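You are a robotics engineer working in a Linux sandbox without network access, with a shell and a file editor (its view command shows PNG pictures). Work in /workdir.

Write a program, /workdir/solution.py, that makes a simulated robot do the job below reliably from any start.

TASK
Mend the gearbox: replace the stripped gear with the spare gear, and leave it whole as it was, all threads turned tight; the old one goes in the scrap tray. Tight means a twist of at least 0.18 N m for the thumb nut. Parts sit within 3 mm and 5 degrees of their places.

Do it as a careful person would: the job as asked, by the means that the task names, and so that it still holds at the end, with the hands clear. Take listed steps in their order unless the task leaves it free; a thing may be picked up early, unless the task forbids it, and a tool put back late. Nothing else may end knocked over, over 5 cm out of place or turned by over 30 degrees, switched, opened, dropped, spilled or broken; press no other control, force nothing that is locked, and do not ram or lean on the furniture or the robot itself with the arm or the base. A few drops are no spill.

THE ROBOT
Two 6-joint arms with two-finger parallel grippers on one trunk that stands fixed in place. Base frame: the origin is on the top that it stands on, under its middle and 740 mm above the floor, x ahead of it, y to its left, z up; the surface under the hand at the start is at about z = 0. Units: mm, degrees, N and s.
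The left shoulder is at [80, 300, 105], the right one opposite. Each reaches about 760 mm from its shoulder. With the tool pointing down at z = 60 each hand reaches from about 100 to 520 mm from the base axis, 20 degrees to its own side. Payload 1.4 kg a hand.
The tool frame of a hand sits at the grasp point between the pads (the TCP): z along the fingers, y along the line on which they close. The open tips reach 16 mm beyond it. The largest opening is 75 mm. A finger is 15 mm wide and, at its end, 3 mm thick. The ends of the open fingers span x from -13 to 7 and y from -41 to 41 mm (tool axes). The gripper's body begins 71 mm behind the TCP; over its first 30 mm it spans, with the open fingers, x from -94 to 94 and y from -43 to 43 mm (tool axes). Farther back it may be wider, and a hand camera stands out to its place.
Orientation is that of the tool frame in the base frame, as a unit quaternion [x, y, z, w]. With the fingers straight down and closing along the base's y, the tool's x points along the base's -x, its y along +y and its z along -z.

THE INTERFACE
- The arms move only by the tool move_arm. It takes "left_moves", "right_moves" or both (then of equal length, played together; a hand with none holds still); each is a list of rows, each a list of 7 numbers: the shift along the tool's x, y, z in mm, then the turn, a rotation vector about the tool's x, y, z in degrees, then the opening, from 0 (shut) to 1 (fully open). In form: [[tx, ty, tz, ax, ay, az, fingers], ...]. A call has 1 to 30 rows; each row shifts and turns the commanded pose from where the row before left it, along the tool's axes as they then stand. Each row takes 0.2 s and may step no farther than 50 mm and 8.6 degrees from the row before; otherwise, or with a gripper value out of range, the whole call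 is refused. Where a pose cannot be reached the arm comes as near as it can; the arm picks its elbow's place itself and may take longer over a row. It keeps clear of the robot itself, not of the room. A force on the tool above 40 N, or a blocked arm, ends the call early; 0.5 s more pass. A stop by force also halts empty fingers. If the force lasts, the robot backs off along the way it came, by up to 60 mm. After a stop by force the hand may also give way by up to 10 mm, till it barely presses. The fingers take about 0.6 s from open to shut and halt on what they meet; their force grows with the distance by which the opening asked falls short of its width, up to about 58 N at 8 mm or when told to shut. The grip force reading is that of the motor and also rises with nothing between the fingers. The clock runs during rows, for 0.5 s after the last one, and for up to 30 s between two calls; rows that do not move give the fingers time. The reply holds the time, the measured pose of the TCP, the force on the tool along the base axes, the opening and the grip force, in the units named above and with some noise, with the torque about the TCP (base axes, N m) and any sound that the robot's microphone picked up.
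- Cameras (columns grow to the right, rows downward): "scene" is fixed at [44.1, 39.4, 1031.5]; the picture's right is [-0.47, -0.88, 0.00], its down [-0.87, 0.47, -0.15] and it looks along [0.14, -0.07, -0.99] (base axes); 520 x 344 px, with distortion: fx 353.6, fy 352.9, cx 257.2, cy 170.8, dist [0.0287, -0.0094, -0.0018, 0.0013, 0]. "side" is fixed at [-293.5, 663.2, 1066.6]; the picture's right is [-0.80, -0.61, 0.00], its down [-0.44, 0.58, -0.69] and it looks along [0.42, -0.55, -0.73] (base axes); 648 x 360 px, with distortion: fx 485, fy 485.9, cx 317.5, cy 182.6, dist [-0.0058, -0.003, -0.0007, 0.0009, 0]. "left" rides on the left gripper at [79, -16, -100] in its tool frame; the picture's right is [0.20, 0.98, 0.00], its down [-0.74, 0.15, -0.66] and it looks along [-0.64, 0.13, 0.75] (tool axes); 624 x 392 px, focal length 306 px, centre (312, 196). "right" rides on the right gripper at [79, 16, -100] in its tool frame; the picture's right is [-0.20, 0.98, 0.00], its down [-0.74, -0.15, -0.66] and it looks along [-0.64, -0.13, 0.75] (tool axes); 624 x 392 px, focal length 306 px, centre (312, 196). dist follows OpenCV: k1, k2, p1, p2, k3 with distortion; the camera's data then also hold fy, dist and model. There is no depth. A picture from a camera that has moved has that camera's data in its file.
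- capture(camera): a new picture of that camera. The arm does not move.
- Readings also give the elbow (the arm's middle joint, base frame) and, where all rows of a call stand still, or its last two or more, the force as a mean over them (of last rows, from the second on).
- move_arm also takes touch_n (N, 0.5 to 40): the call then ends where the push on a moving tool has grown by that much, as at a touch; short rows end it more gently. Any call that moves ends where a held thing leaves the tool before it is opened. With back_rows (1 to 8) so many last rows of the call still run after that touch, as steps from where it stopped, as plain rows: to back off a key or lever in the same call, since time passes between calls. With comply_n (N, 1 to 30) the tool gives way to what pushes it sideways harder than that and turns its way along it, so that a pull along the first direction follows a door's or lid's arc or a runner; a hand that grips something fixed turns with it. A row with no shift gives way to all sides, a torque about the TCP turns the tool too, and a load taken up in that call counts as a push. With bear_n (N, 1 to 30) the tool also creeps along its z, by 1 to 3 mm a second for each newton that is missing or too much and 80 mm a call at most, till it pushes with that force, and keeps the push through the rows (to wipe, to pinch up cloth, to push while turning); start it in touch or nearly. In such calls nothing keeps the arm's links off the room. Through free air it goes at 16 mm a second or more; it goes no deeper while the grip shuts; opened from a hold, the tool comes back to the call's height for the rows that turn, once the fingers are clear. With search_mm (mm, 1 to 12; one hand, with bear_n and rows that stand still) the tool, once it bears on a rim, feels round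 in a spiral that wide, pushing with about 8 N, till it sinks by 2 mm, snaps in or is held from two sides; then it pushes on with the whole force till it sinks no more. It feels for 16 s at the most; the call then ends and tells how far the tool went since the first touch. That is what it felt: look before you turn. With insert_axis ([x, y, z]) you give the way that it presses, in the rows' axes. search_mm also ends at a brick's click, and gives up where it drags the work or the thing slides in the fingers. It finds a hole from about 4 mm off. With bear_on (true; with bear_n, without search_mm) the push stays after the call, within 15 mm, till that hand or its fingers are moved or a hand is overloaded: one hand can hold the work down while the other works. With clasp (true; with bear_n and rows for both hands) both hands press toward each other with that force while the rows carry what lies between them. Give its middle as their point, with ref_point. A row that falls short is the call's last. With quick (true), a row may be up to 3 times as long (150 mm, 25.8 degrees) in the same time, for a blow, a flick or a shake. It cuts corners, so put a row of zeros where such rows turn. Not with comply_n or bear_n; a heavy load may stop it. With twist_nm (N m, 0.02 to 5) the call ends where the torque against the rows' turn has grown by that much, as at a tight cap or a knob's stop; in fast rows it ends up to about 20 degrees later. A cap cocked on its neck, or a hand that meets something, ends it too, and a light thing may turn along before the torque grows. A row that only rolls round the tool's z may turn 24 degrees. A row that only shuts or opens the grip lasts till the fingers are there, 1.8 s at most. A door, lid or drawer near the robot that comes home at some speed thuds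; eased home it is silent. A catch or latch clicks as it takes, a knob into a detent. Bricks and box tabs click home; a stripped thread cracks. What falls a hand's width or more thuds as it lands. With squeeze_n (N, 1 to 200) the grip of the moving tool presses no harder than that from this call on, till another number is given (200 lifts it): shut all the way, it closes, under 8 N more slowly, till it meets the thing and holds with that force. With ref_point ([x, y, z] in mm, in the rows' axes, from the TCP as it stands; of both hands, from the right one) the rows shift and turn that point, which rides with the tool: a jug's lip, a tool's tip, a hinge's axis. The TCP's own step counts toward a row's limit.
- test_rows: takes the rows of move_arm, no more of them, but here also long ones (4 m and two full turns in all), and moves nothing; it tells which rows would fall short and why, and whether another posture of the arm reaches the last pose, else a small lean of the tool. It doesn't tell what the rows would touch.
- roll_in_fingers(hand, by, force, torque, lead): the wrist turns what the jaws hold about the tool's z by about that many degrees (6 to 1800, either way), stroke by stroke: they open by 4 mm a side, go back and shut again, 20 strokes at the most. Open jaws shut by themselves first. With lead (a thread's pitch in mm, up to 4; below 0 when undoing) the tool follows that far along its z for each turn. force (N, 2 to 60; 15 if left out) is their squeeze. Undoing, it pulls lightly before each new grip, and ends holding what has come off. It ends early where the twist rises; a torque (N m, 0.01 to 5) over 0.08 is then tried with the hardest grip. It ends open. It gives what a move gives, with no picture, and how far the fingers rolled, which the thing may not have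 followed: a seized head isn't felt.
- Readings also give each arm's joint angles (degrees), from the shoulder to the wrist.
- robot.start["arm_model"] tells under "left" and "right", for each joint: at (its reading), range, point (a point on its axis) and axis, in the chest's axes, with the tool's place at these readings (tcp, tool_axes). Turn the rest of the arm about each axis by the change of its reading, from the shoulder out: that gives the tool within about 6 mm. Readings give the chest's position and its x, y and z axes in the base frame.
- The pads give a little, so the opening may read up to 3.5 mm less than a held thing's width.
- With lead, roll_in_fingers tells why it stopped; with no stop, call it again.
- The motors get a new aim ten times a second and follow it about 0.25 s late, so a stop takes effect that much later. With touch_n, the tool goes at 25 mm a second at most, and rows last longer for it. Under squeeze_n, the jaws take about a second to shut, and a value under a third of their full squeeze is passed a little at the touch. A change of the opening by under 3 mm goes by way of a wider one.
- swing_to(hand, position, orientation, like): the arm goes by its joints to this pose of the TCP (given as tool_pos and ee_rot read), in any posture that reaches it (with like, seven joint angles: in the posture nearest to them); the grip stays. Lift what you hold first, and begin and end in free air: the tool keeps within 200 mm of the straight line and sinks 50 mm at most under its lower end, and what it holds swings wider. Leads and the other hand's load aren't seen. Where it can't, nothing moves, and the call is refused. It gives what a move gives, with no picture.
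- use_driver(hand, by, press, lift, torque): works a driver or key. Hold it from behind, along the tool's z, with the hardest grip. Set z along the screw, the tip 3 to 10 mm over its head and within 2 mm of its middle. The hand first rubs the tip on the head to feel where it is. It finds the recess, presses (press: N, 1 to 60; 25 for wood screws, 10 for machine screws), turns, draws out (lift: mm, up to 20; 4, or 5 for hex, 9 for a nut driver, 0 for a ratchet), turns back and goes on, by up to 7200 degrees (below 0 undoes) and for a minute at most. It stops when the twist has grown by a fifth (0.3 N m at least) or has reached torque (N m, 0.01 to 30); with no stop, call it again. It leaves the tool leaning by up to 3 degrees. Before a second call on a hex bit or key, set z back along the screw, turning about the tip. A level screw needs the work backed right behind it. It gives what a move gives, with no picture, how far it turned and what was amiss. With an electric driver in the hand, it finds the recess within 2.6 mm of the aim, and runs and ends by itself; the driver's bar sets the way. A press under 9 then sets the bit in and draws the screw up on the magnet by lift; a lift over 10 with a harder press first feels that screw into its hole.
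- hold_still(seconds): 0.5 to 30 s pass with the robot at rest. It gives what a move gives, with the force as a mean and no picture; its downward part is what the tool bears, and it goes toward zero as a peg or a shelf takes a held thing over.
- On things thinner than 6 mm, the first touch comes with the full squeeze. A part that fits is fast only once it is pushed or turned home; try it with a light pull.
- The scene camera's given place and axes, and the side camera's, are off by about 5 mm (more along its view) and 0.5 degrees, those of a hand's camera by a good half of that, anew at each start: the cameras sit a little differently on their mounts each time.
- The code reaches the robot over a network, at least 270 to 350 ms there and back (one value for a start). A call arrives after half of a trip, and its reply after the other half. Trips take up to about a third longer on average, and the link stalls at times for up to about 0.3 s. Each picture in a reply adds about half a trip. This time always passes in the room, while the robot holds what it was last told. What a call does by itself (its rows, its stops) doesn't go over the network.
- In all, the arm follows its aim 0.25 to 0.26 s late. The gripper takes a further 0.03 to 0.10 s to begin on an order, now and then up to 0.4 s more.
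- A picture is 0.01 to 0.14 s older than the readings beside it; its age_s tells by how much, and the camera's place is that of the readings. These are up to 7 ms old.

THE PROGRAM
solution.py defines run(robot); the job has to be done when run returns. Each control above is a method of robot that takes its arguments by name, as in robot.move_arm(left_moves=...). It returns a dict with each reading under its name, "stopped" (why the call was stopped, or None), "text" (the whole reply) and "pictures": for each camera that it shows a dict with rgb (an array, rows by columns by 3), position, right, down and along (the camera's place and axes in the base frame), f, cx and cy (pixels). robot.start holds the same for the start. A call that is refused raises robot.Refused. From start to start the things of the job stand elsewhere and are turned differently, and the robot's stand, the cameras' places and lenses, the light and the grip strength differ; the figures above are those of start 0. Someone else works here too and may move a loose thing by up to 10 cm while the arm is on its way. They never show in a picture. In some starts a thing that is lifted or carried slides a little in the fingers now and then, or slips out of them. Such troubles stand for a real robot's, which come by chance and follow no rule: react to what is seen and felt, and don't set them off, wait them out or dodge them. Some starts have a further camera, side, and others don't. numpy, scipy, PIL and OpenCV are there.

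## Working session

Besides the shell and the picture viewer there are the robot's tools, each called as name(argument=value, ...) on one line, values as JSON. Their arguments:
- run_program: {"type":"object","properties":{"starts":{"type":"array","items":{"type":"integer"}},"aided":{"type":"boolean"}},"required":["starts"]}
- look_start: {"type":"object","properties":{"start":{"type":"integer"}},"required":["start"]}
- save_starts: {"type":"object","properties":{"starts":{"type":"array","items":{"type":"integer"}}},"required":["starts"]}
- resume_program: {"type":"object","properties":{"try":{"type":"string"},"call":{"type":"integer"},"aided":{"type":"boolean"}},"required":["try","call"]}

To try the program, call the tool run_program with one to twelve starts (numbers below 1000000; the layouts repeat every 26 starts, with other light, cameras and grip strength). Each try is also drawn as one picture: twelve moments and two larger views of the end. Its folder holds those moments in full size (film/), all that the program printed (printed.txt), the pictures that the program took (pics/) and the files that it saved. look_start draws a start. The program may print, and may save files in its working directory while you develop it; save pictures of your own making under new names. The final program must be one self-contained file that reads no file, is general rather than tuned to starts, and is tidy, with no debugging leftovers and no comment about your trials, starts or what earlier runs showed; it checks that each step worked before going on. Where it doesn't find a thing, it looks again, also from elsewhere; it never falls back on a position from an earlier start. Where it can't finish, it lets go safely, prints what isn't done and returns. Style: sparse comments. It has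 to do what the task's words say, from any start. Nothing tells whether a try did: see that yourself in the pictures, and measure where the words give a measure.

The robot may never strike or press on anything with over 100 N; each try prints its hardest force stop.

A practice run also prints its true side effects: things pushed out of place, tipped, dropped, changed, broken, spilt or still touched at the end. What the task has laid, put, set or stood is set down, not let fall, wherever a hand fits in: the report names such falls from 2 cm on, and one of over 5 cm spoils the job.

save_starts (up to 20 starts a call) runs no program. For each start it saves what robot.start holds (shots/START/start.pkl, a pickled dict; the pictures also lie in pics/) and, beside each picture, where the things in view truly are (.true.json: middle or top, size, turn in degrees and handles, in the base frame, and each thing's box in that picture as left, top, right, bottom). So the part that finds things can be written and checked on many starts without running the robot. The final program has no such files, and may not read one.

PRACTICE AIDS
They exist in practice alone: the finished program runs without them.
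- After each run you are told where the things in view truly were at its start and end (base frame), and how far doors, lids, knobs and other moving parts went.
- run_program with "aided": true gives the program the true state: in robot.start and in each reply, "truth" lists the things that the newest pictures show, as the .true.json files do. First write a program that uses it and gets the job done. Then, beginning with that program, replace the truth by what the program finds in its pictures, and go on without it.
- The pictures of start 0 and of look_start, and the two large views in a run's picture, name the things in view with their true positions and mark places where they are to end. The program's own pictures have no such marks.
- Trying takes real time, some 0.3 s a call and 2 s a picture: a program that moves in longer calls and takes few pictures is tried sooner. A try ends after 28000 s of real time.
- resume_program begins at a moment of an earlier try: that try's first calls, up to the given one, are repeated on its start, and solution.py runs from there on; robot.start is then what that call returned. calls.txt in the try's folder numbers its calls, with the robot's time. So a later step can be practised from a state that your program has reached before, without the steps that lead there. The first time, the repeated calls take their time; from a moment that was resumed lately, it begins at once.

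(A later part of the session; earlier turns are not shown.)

run_program(starts=[423,415,400,401,402,403,404,405,406,407,408,409])

```text
start 423: the program ran to its end; ended at 948 s after 534 calls; force stops 0; side effects: none; picture: runs/025_start423/film.png
truly, at the start (base frame, mm): motor pinion middle [280.0, -43.0, 61.0], turned -90.0 degrees; output gear middle [280.0, -114.0, 66.0], turned -90.0 degrees; spare gear middle [174.0, -381.0, 14.0], turned -156.0 degrees; bearing plate middle [280.0, -87.0, 87.0], turned -90.0 degrees; thumb nut middle [280.0, -15.0, 92.0], turned -90.0 degrees; thumb nut middle [280.0, -159.0, 92.0], turned -90.0 degrees; stripped gear middle [280.0, -76.0, 66.0], turned -90.0 degrees; scrap top [197.0, 184.0, 4.0], turned -63.0 degrees; scrap tray middle [197.0, 184.0, 14.0], turned -63.0 degrees; gearbox leaflet middle [585.0, -80.0, 133.0], turned -84.0 degrees; box of circlips middle [650.0, -438.0, 37.0], turned -92.0 degrees; box of motor brushes middle [658.0, -573.0, 37.0], turned -87.0 degrees
truly, at the end (base frame, mm): output gear middle [280.0, -114.0, 66.0], turned -94.0 degrees; spare gear middle [280.0, -76.0, 66.0], turned -51.0 degrees; bearing plate middle [280.0, -87.0, 87.0], turned -90.0 degrees; thumb nut middle [280.0, -15.0, 91.0], turned 111.0 degrees; thumb nut middle [280.0, -159.0, 91.0], turned 107.0 degrees; stripped gear middle [199.0, 185.0, 18.0], turned -17.0 degrees; scrap top [197.0, 184.0, 4.0], turned -63.0 degrees; scrap tray middle [197.0, 184.0, 14.0], turned -63.0 degrees

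start 415: the program ran to its end; ended at 896 s after 518 calls; force stops 0; side effects: none; picture: runs/025_start415/film.png
truly, at the start (base frame, mm): output gear middle [349.0, -166.0, 66.0], turned -45.0 degrees; spare gear middle [195.0, -342.0, 14.0], turned -116.0 degrees; bearing plate middle [330.0, -146.0, 87.0], turned -45.0 degrees; thumb nut middle [279.0, -95.0, 92.0], turned -45.0 degrees; thumb nut middle [381.0, -197.0, 92.0], turned -45.0 degrees; stripped gear middle [323.0, -139.0, 66.0], turned -45.0 degrees; scrap top [169.0, -10.0, 4.0], turned -21.0 degrees; gearbox leaflet middle [441.0, 31.0, 133.0], turned -55.0 degrees; scrap tray middle [169.0, -10.0, 14.0], turned -21.0 degrees
truly, at the end (base frame, mm): output gear middle [349.0, -166.0, 66.0], turned -45.0 degrees; spare gear middle [323.0, -139.0, 66.0], turned -96.0 degrees; bearing plate middle [330.0, -147.0, 87.0], turned -45.0 degrees; thumb nut middle [279.0, -95.0, 91.0], turned -157.0 degrees; thumb nut middle [381.0, -197.0, 91.0], turned -150.0 degrees; stripped gear middle [167.0, -6.0, 18.0], turned -23.0 degrees; scrap top [168.0, -10.0, 4.0], turned -21.0 degrees; cross screwdriver middle [-183.0, 522.0, 101.0], turned -45.0 degrees; tool block middle [-212.0, 552.0, 35.0], turned -45.0 degrees; electric cross screwdriver middle [-243.0, 581.0, 159.0], turned -45.0 degrees; scrap tray middle [168.0, -10.0, 14.0], turned -21.0 degrees

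start 400: the program ran to its end; ended at 929 s after 549 calls; force stops 0; side effects: none; picture: runs/025_start400/film.png
truly, at the start (base frame, mm): output gear middle [259.0, 75.0, 66.0], turned -135.0 degrees; spare gear middle [259.0, -58.0, 14.0], turned 159.0 degrees; bearing plate middle [278.0, 94.0, 87.0], turned -135.0 degrees; thumb nut middle [329.0, 145.0, 92.0], turned -135.0 degrees; thumb nut middle [227.0, 43.0, 92.0], turned -135.0 degrees; stripped gear middle [285.0, 102.0, 66.0], turned -135.0 degrees; scrap top [428.0, 224.0, 4.0], turned 153.0 degrees; scrap tray middle [428.0, 224.0, 14.0], turned 153.0 degrees; box of circlips middle [292.0, -415.0, 37.0], turned -137.0 degrees; box of motor brushes middle [202.0, -517.0, 37.0], turned -132.0 degrees; gearbox leaflet middle [554.0, -50.0, 133.0], turned -126.0 degrees
truly, at the end (base frame, mm): motor pinion middle [309.0, 125.0, 61.0], turned -138.0 degrees; output gear middle [259.0, 75.0, 66.0], turned -135.0 degrees; spare gear middle [285.0, 102.0, 66.0], turned -109.0 degrees; bearing plate middle [278.0, 94.0, 87.0], turned -135.0 degrees; thumb nut middle [329.0, 145.0, 91.0], turned 96.0 degrees; thumb nut middle [227.0, 43.0, 91.0], turned 111.0 degrees; stripped gear middle [432.0, 223.0, 18.0], turned -105.0 degrees; scrap top [428.0, 224.0, 4.0], turned 153.0 degrees; box of motor brushes middle [202.0, -517.0, 37.0], turned -132.0 degrees; box of circlips middle [292.0, -415.0, 37.0], turned -137.0 degrees; scrap tray middle [428.0, 224.0, 14.0], turned 153.0 degrees
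the spare gear is no longer where it was seen; trying again
the bearing plate slipped out of the fingers; trying again

start 401: the program ran to its end; ended at 906 s after 519 calls; force stops 0; side effects: none; picture: runs/025_start401/film.png
truly, at the start (base frame, mm): output gear middle [330.0, -264.0, 66.0], turned -90.0 degrees; spare gear middle [272.0, -370.0, 14.0], turned -169.0 degrees; bearing plate middle [330.0, -237.0, 87.0], turned -90.0 degrees; thumb nut middle [330.0, -165.0, 92.0], turned -90.0 degrees; thumb nut middle [330.0, -309.0, 92.0], turned -90.0 degrees; stripped gear middle [330.0, -226.0, 66.0], turned -90.0 degrees; scrap top [179.0, -71.0, 4.0], turned -59.0 degrees; gearbox leaflet middle [546.0, -207.0, 133.0], turned -95.0 degrees; cross screwdriver middle [440.0, 599.0, 101.0], turned -90.0 degrees; scrap tray middle [179.0, -71.0, 14.0], turned -59.0 degrees; tool block middle [440.0, 640.0, 35.0], turned -90.0 degrees; box of circlips middle [700.0, -588.0, 37.0], turned -92.0 degrees
truly, at the end (base frame, mm): output gear middle [330.0, -264.0, 66.0], turned -90.0 degrees; spare gear middle [330.0, -226.0, 66.0], turned -116.0 degrees; bearing plate middle [330.0, -237.0, 87.0], turned -90.0 degrees; thumb nut middle [330.0, -165.0, 91.0], turned 140.0 degrees; thumb nut middle [330.0, -309.0, 91.0], turned 135.0 degrees; stripped gear middle [178.0, -69.0, 18.0], turned -31.0 degrees; scrap top [179.0, -71.0, 4.0], turned -59.0 degrees; cross screwdriver middle [440.0, 599.0, 101.0], turned -90.0 degrees; scrap tray middle [179.0, -71.0, 14.0], turned -59.0 degrees; tool block middle [440.0, 640.0, 35.0], turned -90.0 degrees

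start 402: the program ran to its end; ended at 916 s after 544 calls; force stops 0; side effects: none; picture: runs/025_start402/film.png
truly, at the start (base frame, mm): motor pinion middle [330.0, -43.0, 61.0], turned -90.0 degrees; output gear middle [330.0, -114.0, 66.0], turned -90.0 degrees; spare gear middle [218.0, -222.0, 14.0], turned 74.0 degrees; bearing plate middle [330.0, -87.0, 87.0], turned -90.0 degrees; thumb nut middle [330.0, -15.0, 92.0], turned -90.0 degrees; thumb nut middle [330.0, -159.0, 92.0], turned -90.0 degrees; stripped gear middle [330.0, -76.0, 66.0], turned -90.0 degrees; scrap top [361.0, 195.0, 4.0], turned -75.0 degrees; scrap tray middle [361.0, 195.0, 14.0], turned -75.0 degrees; gearbox leaflet middle [533.0, -133.0, 133.0], turned -82.0 degrees; box of circlips middle [700.0, -438.0, 37.0], turned -92.0 degrees; box of motor brushes middle [708.0, -573.0, 37.0], turned -87.0 degrees
truly, at the end (base frame, mm): motor pinion middle [330.0, -43.0, 61.0], turned -98.0 degrees; output gear middle [330.0, -114.0, 66.0], turned -96.0 degrees; spare gear middle [330.0, -76.0, 66.0], turned 104.0 degrees; bearing plate middle [330.0, -87.0, 87.0], turned -90.0 degrees; thumb nut middle [330.0, -15.0, 91.0], turned 61.0 degrees; thumb nut middle [330.0, -159.0, 91.0], turned 119.0 degrees; stripped gear middle [368.0, 207.0, 18.0], turned -32.0 degrees; scrap top [362.0, 197.0, 4.0], turned -75.0 degrees; scrap tray middle [362.0, 197.0, 14.0], turned -75.0 degrees
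the thumb nut slipped out of the fingers; trying again

start 403: the program ran to its end; ended at 827 s after 495 calls; force stops 0; side effects: none; picture: runs/025_start403/film.png
truly, at the start (base frame, mm): motor pinion middle [299.0, -115.0, 61.0], turned -45.0 degrees; output gear middle [349.0, -166.0, 66.0], turned -45.0 degrees; spare gear middle [159.0, -163.0, 14.0], turned -133.0 degrees; bearing plate middle [330.0, -146.0, 87.0], turned -45.0 degrees; thumb nut middle [279.0, -95.0, 92.0], turned -45.0 degrees; thumb nut middle [381.0, -197.0, 92.0], turned -45.0 degrees; stripped gear middle [323.0, -139.0, 66.0], turned -45.0 degrees; scrap top [170.0, -1.0, 4.0], turned -53.0 degrees; gearbox leaflet middle [482.0, 96.0, 133.0], turned -40.0 degrees; scrap tray middle [170.0, -1.0, 14.0], turned -53.0 degrees
truly, at the end (base frame, mm): motor pinion middle [299.0, -115.0, 61.0], turned -45.0 degrees; output gear middle [349.0, -166.0, 66.0], turned -45.0 degrees; spare gear middle [323.0, -139.0, 66.0], turned -177.0 degrees; bearing plate middle [330.0, -146.0, 87.0], turned -45.0 degrees; thumb nut middle [279.0, -96.0, 92.0], turned 151.0 degrees; thumb nut middle [381.0, -197.0, 91.0], turned -149.0 degrees; stripped gear middle [169.0, 1.0, 18.0], turned -20.0 degrees; scrap top [170.0, -1.0, 4.0], turned -53.0 degrees; cross screwdriver middle [-183.0, 522.0, 101.0], turned -45.0 degrees; tool block middle [-212.0, 552.0, 35.0], turned -45.0 degrees; electric cross screwdriver middle [-243.0, 581.0, 159.0], turned -45.0 degrees; electric cross screwdriver shaft middle [-242.0, 581.0, 55.0], turned to -0.0 degrees (shut 0.0, open 360.0); scrap tray middle [170.0, -1.0, 14.0], turned -53.0 degrees
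truly, parts that move: electric cross screwdriver shaft turns from 0 (shut) to 360 (open) degrees: -0 at the start, -0 to -0 on the way, -0 at the end
the thumb nut slipped out of the fingers; trying again
no grip on the thumb nut; trying again
no grip on the thumb nut; trying again
no grip on the thumb nut; trying again
no grip on the thumb nut; giving up
Stopped: the thumb nut could not be handled. Not done: tighten a thumb nut.

start 404: the program ran to its end; ended at 895 s after 513 calls; force stops 0; side effects: none; picture: runs/025_start404/film.png
truly, at the start (base frame, mm): motor pinion middle [380.0, 196.0, 61.0], turned -135.0 degrees; output gear middle [329.0, 146.0, 66.0], turned -135.0 degrees; spare gear middle [184.0, -40.0, 14.0], turned 8.0 degrees; bearing plate middle [349.0, 165.0, 87.0], turned -135.0 degrees; thumb nut middle [400.0, 216.0, 92.0], turned -135.0 degrees; thumb nut middle [298.0, 114.0, 92.0], turned -135.0 degrees; stripped gear middle [356.0, 172.0, 66.0], turned -135.0 degrees; scrap top [549.0, 260.0, 4.0], turned -173.0 degrees; box of circlips middle [362.0, -345.0, 37.0], turned -137.0 degrees; box of motor brushes middle [273.0, -446.0, 37.0], turned -132.0 degrees; scrap tray middle [549.0, 260.0, 14.0], turned -173.0 degrees; gearbox leaflet middle [567.0, -43.0, 133.0], turned -134.0 degrees
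truly, at the end (base frame, mm): motor pinion middle [380.0, 196.0, 61.0], turned -133.0 degrees; output gear middle [329.0, 146.0, 66.0], turned -135.0 degrees; spare gear middle [356.0, 172.0, 66.0], turned 47.0 degrees; bearing plate middle [349.0, 165.0, 87.0], turned -135.0 degrees; thumb nut middle [400.0, 216.0, 91.0], turned -127.0 degrees; thumb nut middle [298.0, 114.0, 91.0], turned 90.0 degrees; stripped gear middle [552.0, 258.0, 18.0], turned -97.0 degrees; scrap top [549.0, 260.0, 4.0], turned -173.0 degrees; box of motor brushes middle [273.0, -446.0, 37.0], turned -132.0 degrees; box of circlips middle [362.0, -345.0, 37.0], turned -137.0 degrees
the thumb nut slipped out of the fingers; trying again

start 405: the program ran to its end; ended at 865 s after 452 calls; force stops 0; side effects: none; picture: runs/025_start405/film.png
truly, at the start (base frame, mm): motor pinion middle [380.0, 196.0, 61.0], turned -135.0 degrees; output gear middle [329.0, 146.0, 66.0], turned -135.0 degrees; spare gear middle [133.0, 124.0, 14.0], turned -135.0 degrees; bearing plate middle [349.0, 165.0, 87.0], turned -135.0 degrees; thumb nut middle [400.0, 216.0, 92.0], turned -135.0 degrees; thumb nut middle [298.0, 114.0, 92.0], turned -135.0 degrees; stripped gear middle [356.0, 172.0, 66.0], turned -135.0 degrees; scrap top [495.0, 341.0, 4.0], turned -15.0 degrees; box of circlips middle [362.0, -345.0, 37.0], turned -137.0 degrees; scrap tray middle [495.0, 341.0, 14.0], turned -15.0 degrees; box of motor brushes middle [273.0, -446.0, 37.0], turned -132.0 degrees; gearbox leaflet middle [540.0, -10.0, 133.0], turned -131.0 degrees
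truly, at the end (base frame, mm): motor pinion middle [380.0, 196.0, 61.0], turned -127.0 degrees; output gear middle [329.0, 146.0, 66.0], turned -134.0 degrees; spare gear middle [356.0, 172.0, 66.0], turned -114.0 degrees; bearing plate middle [298.0, 39.0, 7.0], turned -149.0 degrees; thumb nut middle [263.0, 312.0, 7.0], turned 164.0 degrees; thumb nut middle [327.0, 367.0, 7.0], turned -159.0 degrees; stripped gear middle [495.0, 342.0, 18.0], turned -89.0 degrees; scrap top [495.0, 341.0, 4.0], turned -15.0 degrees; box of motor brushes middle [273.0, -446.0, 37.0], turned -132.0 degrees; box of circlips middle [362.0, -345.0, 37.0], turned -137.0 degrees; scrap tray middle [495.0, 341.0, 14.0], turned -15.0 degrees
the bearing plate slipped out of the fingers; trying again
the bearing plate was not found; trying again
the bearing plate was not found; trying again
the bearing plate was not found; trying again
the bearing plate was not found; giving up
Stopped: the bearing plate could not be handled. Not done: put the bearing plate back, tighten a thumb nut, tighten a thumb nut.

start 406: the program ran to its end; ended at 881 s after 512 calls; force stops 0; side effects: none; picture: runs/025_start406/film.png
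truly, at the start (base frame, mm): output gear middle [259.0, 75.0, 66.0], turned -135.0 degrees; spare gear middle [199.0, 149.0, 14.0], turned 127.0 degrees; bearing plate middle [278.0, 94.0, 87.0], turned -135.0 degrees; thumb nut middle [329.0, 145.0, 92.0], turned -135.0 degrees; thumb nut middle [227.0, 43.0, 92.0], turned -135.0 degrees; stripped gear middle [285.0, 102.0, 66.0], turned -135.0 degrees; scrap top [332.0, 321.0, 4.0], turned -106.0 degrees; scrap tray middle [332.0, 321.0, 14.0], turned -106.0 degrees; box of circlips middle [292.0, -415.0, 37.0], turned -137.0 degrees; box of motor brushes middle [202.0, -517.0, 37.0], turned -132.0 degrees; gearbox leaflet middle [519.0, 13.0, 133.0], turned -125.0 degrees
truly, at the end (base frame, mm): motor pinion middle [309.0, 125.0, 61.0], turned -145.0 degrees; output gear middle [259.0, 75.0, 66.0], turned -138.0 degrees; spare gear middle [285.0, 102.0, 66.0], turned 24.0 degrees; bearing plate middle [278.0, 94.0, 87.0], turned -135.0 degrees; thumb nut middle [329.0, 145.0, 91.0], turned 95.0 degrees; thumb nut middle [227.0, 43.0, 91.0], turned 99.0 degrees; stripped gear middle [334.0, 327.0, 18.0], turned -85.0 degrees; scrap top [332.0, 321.0, 4.0], turned -106.0 degrees; box of motor brushes middle [202.0, -517.0, 37.0], turned -132.0 degrees; box of circlips middle [292.0, -415.0, 37.0], turned -137.0 degrees; scrap tray middle [332.0, 321.0, 14.0], turned -106.0 degrees
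the spare gear is no longer where it was seen; trying again

start 407: the program ran to its end; ended at 864 s after 515 calls; force stops 0; side effects: none; picture: runs/025_start407/film.png
truly, at the start (base frame, mm): output gear middle [349.0, -236.0, 66.0], turned -45.0 degrees; spare gear middle [252.0, -463.0, 14.0], turned 101.0 degrees; bearing plate middle [330.0, -217.0, 87.0], turned -45.0 degrees; thumb nut middle [279.0, -166.0, 92.0], turned -45.0 degrees; thumb nut middle [381.0, -268.0, 92.0], turned -45.0 degrees; stripped gear middle [323.0, -210.0, 66.0], turned -45.0 degrees; scrap top [165.0, -100.0, 4.0], turned -128.0 degrees; gearbox leaflet middle [437.0, 28.0, 133.0], turned -54.0 degrees; scrap tray middle [165.0, -100.0, 14.0], turned -128.0 degrees
truly, at the end (base frame, mm): output gear middle [349.0, -236.0, 66.0], turned -46.0 degrees; spare gear middle [323.0, -210.0, 66.0], turned 161.0 degrees; bearing plate middle [330.0, -217.0, 87.0], turned -45.0 degrees; thumb nut middle [279.0, -166.0, 91.0], turned -135.0 degrees; thumb nut middle [381.0, -268.0, 91.0], turned -135.0 degrees; stripped gear middle [164.0, -99.0, 18.0], turned -31.0 degrees; scrap top [165.0, -100.0, 4.0], turned -128.0 degrees; scrap tray middle [165.0, -100.0, 14.0], turned -128.0 degrees

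start 408: the program ran to its end; ended at 851 s after 502 calls; force stops 0; side effects: none; picture: runs/025_start408/film.png
truly, at the start (base frame, mm): motor pinion middle [380.0, 196.0, 61.0], turned -135.0 degrees; output gear middle [329.0, 146.0, 66.0], turned -135.0 degrees; spare gear middle [245.0, 4.0, 14.0], turned 32.0 degrees; bearing plate middle [349.0, 165.0, 87.0], turned -135.0 degrees; thumb nut middle [400.0, 216.0, 92.0], turned -135.0 degrees; thumb nut middle [298.0, 114.0, 92.0], turned -135.0 degrees; stripped gear middle [356.0, 172.0, 66.0], turned -135.0 degrees; scrap top [449.0, 378.0, 4.0], turned -98.0 degrees; scrap tray middle [449.0, 378.0, 14.0], turned -98.0 degrees; box of circlips middle [362.0, -345.0, 37.0], turned -137.0 degrees; gearbox leaflet middle [513.0, -3.0, 133.0], turned -137.0 degrees; box of motor brushes middle [273.0, -446.0, 37.0], turned -132.0 degrees
truly, at the end (base frame, mm): motor pinion middle [380.0, 196.0, 61.0], turned -133.0 degrees; output gear middle [329.0, 145.0, 66.0], turned -138.0 degrees; spare gear middle [356.0, 172.0, 66.0], turned 56.0 degrees; bearing plate middle [349.0, 165.0, 87.0], turned -135.0 degrees; thumb nut middle [400.0, 216.0, 91.0], turned 83.0 degrees; thumb nut middle [298.0, 114.0, 91.0], turned 86.0 degrees; stripped gear middle [451.0, 380.0, 18.0], turned -81.0 degrees; scrap top [449.0, 378.0, 4.0], turned -98.0 degrees; box of motor brushes middle [273.0, -446.0, 37.0], turned -132.0 degrees; box of circlips middle [362.0, -345.0, 37.0], turned -137.0 degrees; scrap tray middle [449.0, 378.0, 14.0], turned -98.0 degrees

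start 409: the program ran to its end; ended at 924 s after 547 calls; force stops 0; side effects: none; picture: runs/025_start409/film.png
truly, at the start (base frame, mm): motor pinion middle [330.0, -193.0, 61.0], turned -90.0 degrees; output gear middle [330.0, -264.0, 66.0], turned -90.0 degrees; spare gear middle [414.0, -256.0, 14.0], turned -7.0 degrees; bearing plate middle [330.0, -237.0, 87.0], turned -90.0 degrees; thumb nut middle [330.0, -165.0, 92.0], turned -90.0 degrees; thumb nut middle [330.0, -309.0, 92.0], turned -90.0 degrees; stripped gear middle [330.0, -226.0, 66.0], turned -90.0 degrees; scrap top [177.0, -84.0, 4.0], turned -94.0 degrees; gearbox leaflet middle [562.0, -233.0, 133.0], turned -90.0 degrees; scrap tray middle [177.0, -84.0, 14.0], turned -94.0 degrees; tool block middle [440.0, 640.0, 35.0], turned -90.0 degrees; box of circlips middle [700.0, -588.0, 37.0], turned -92.0 degrees
truly, at the end (base frame, mm): motor pinion middle [330.0, -193.0, 61.0], turned -101.0 degrees; output gear middle [330.0, -264.0, 66.0], turned -94.0 degrees; spare gear middle [330.0, -226.0, 66.0], turned -84.0 degrees; bearing plate middle [330.0, -237.0, 87.0], turned -90.0 degrees; thumb nut middle [330.0, -165.0, 91.0], turned 123.0 degrees; thumb nut middle [330.0, -309.0, 91.0], turned 133.0 degrees; stripped gear middle [177.0, -83.0, 18.0], turned -32.0 degrees; scrap top [177.0, -84.0, 4.0], turned -94.0 degrees; scrap tray middle [177.0, -84.0, 14.0], turned -94.0 degrees; tool block middle [440.0, 640.0, 35.0], turned -90.0 degrees
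the spare gear is no longer where it was seen; trying again
the spare gear is no longer where it was seen; trying again
```

```bash
cd /workdir; ls runs/025_start403 runs/025_start403/film; ls runs/025_start403/pics | tail -30; cat runs/025_start403/printed.txt; head -c 1500 runs/025_start403/calls.txt
```

```text
runs/025_start403:
calls.txt
film
film.png
pics
printed.txt
solution.py

runs/025_start403/film:
00_0s.png
01_38s.png
02_61s.png
03_98s.png
04_140s.png
05_201s.png
06_254s.png
07_356s.png
08_491s.png
09_638s.png
10_709s.png
11_827s.png
462_right.json
462_right.png
464_right.json
464_right.png
468_right.json
468_right.png
472_right.json
472_right.png
480_right.json
480_right.png
490_right.json
490_right.png
492_right.json
492_right.png
496_right.json
496_right.png
499_right.json
499_right.png
516_right.json
516_right.png
518_right.json
518_right.png
527_right.json
527_right.png
529_right.json
529_right.png
537_right.json
537_right.png
539_right.json
539_right.png
the thumb nut slipped out of the fingers; trying again
no grip on the thumb nut; trying again
no grip on the thumb nut; trying again
no grip on the thumb nut; trying again
no grip on the thumb nut; giving up
Stopped: the thumb nut could not be handled. Not done: tighten a thumb nut.
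1 3.2 s move_arm
2 7.6 s move_arm
3 11.2 s move_arm
4 15.6 s move_arm
5 15.9 s capture
6 16.4 s capture
7 21.2 s move_arm
8 21.5 s capture
9 24.9 s move_arm
10 25.2 s capture
11 30.2 s move_arm
12 30.5 s capture
13 37.6 s move_arm
14 37.9 s capture
15 38.5 s capture
16 38.9 s capture
17 43.0 s move_arm
18 43.4 s capture
19 49.6 s move_arm
20 50.0 s capture
21 51.5 s move_arm
22 52.7 s move_arm
23 53.7 s move_arm
24 55.5 s move_arm
25 58.9 s move_arm
26 59.9 s move_arm
27 61.1 s move_arm
28 64.6 s move_arm
29 66.0 s move_arm
30 69.4 s move_arm
31 70.4 s move_arm
32 71.4 s move_arm
33 74.8 s move_arm
34 76.4 s move_arm
35 80.0 s move_arm
36 81.0 s move_arm
37 82.2 s move_arm
38 85.7 s move_arm
39 87.3 s move_arm
40 90.7 s move_arm
41 91.7 s move_arm
42 93.0 s move_arm
43 96.4 s move_arm
44 97.4 s move_arm
45 99.0 s move_arm
46 102.5 s move_arm
47 103.5 s move_arm
48 104.8 s move_arm
49 108.2 s move_arm
50 109.8 s move_arm
51 114.5 s move_arm
52 115.8 s move_arm
53 116.8 s move_arm
54 118.4 s move_arm
55 121.8 s move_arm
56 123.4 s move_arm
57 127.2 s move_arm
58 128.4 s move_arm
59 129.4 s move_arm
60 130.6 s move_arm
61 134.1 s move_arm
62 135.1 s move_arm
63 136.5 s move_arm
64 140.3 s move_arm
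65 141.5 s move_arm
66 142.5 s move_arm
67 144.1 s move_arm
68 147.6 s move_arm
69 149.2 s move_arm
70 153.4 s move_arm
71 154.7 s move_arm
72 155.7 s move_arm
73 156.9 s move_arm
74 160.4 s move_arm
75 162.2 s move_arm
76 167.2 s move_arm
77 168.4 s move_arm
78 169.7 s move_arm
79 176
```

View /workdir/runs/025_start403/film.png

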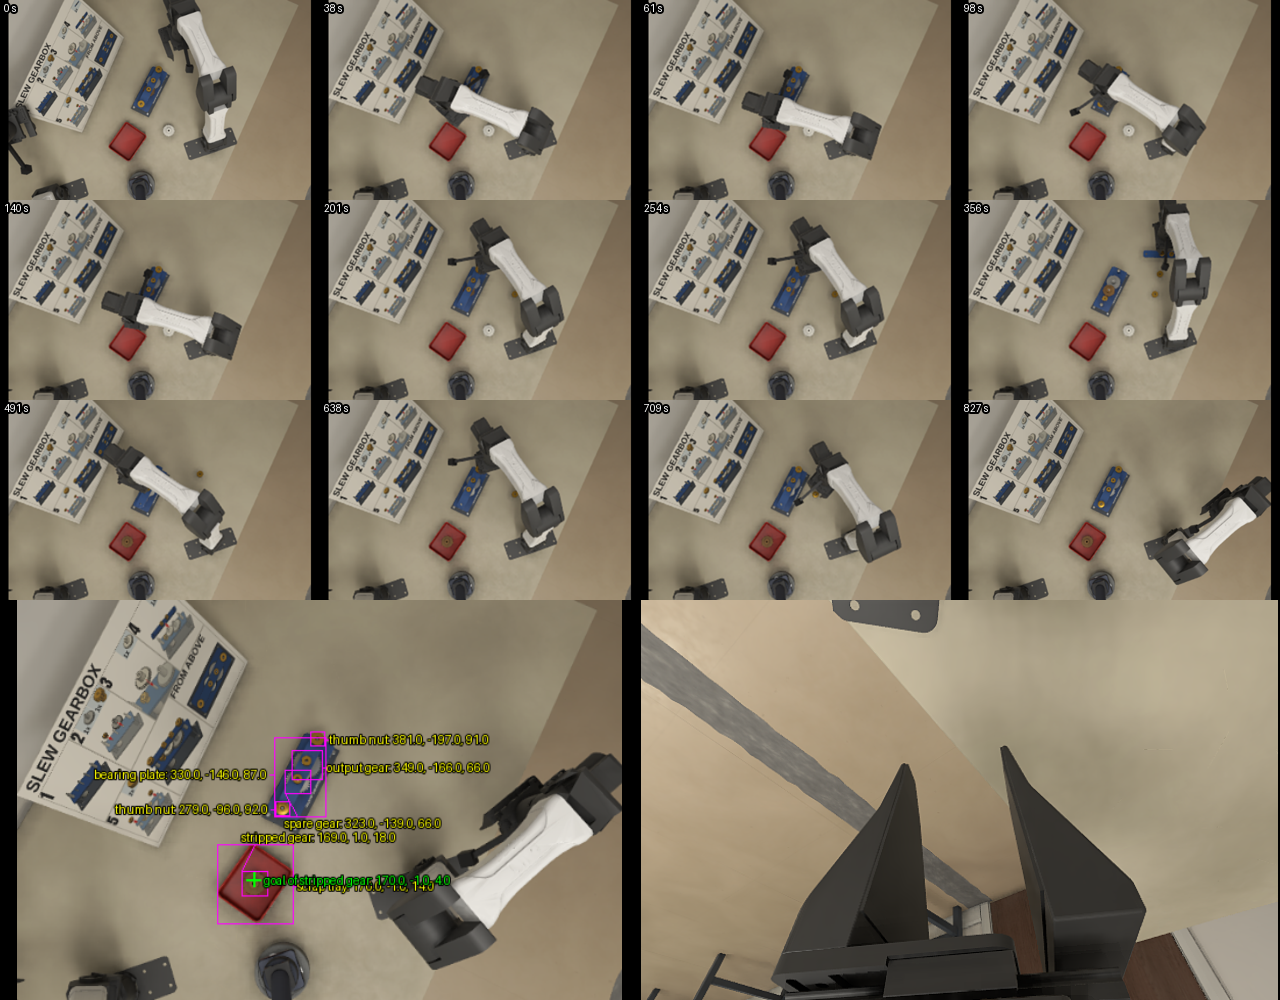

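View /workdir/runs/025_start405/film.png

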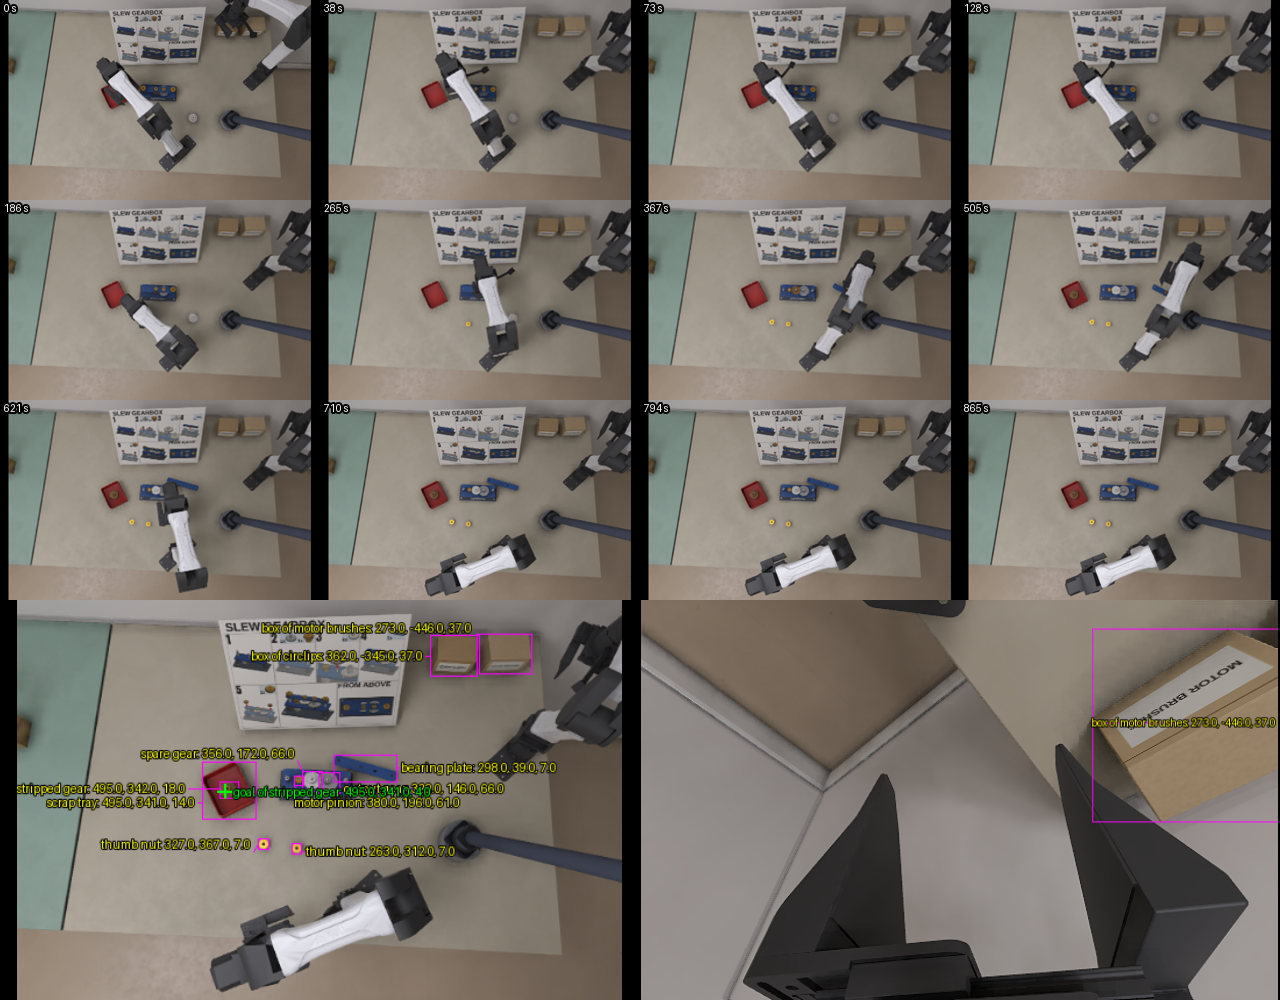

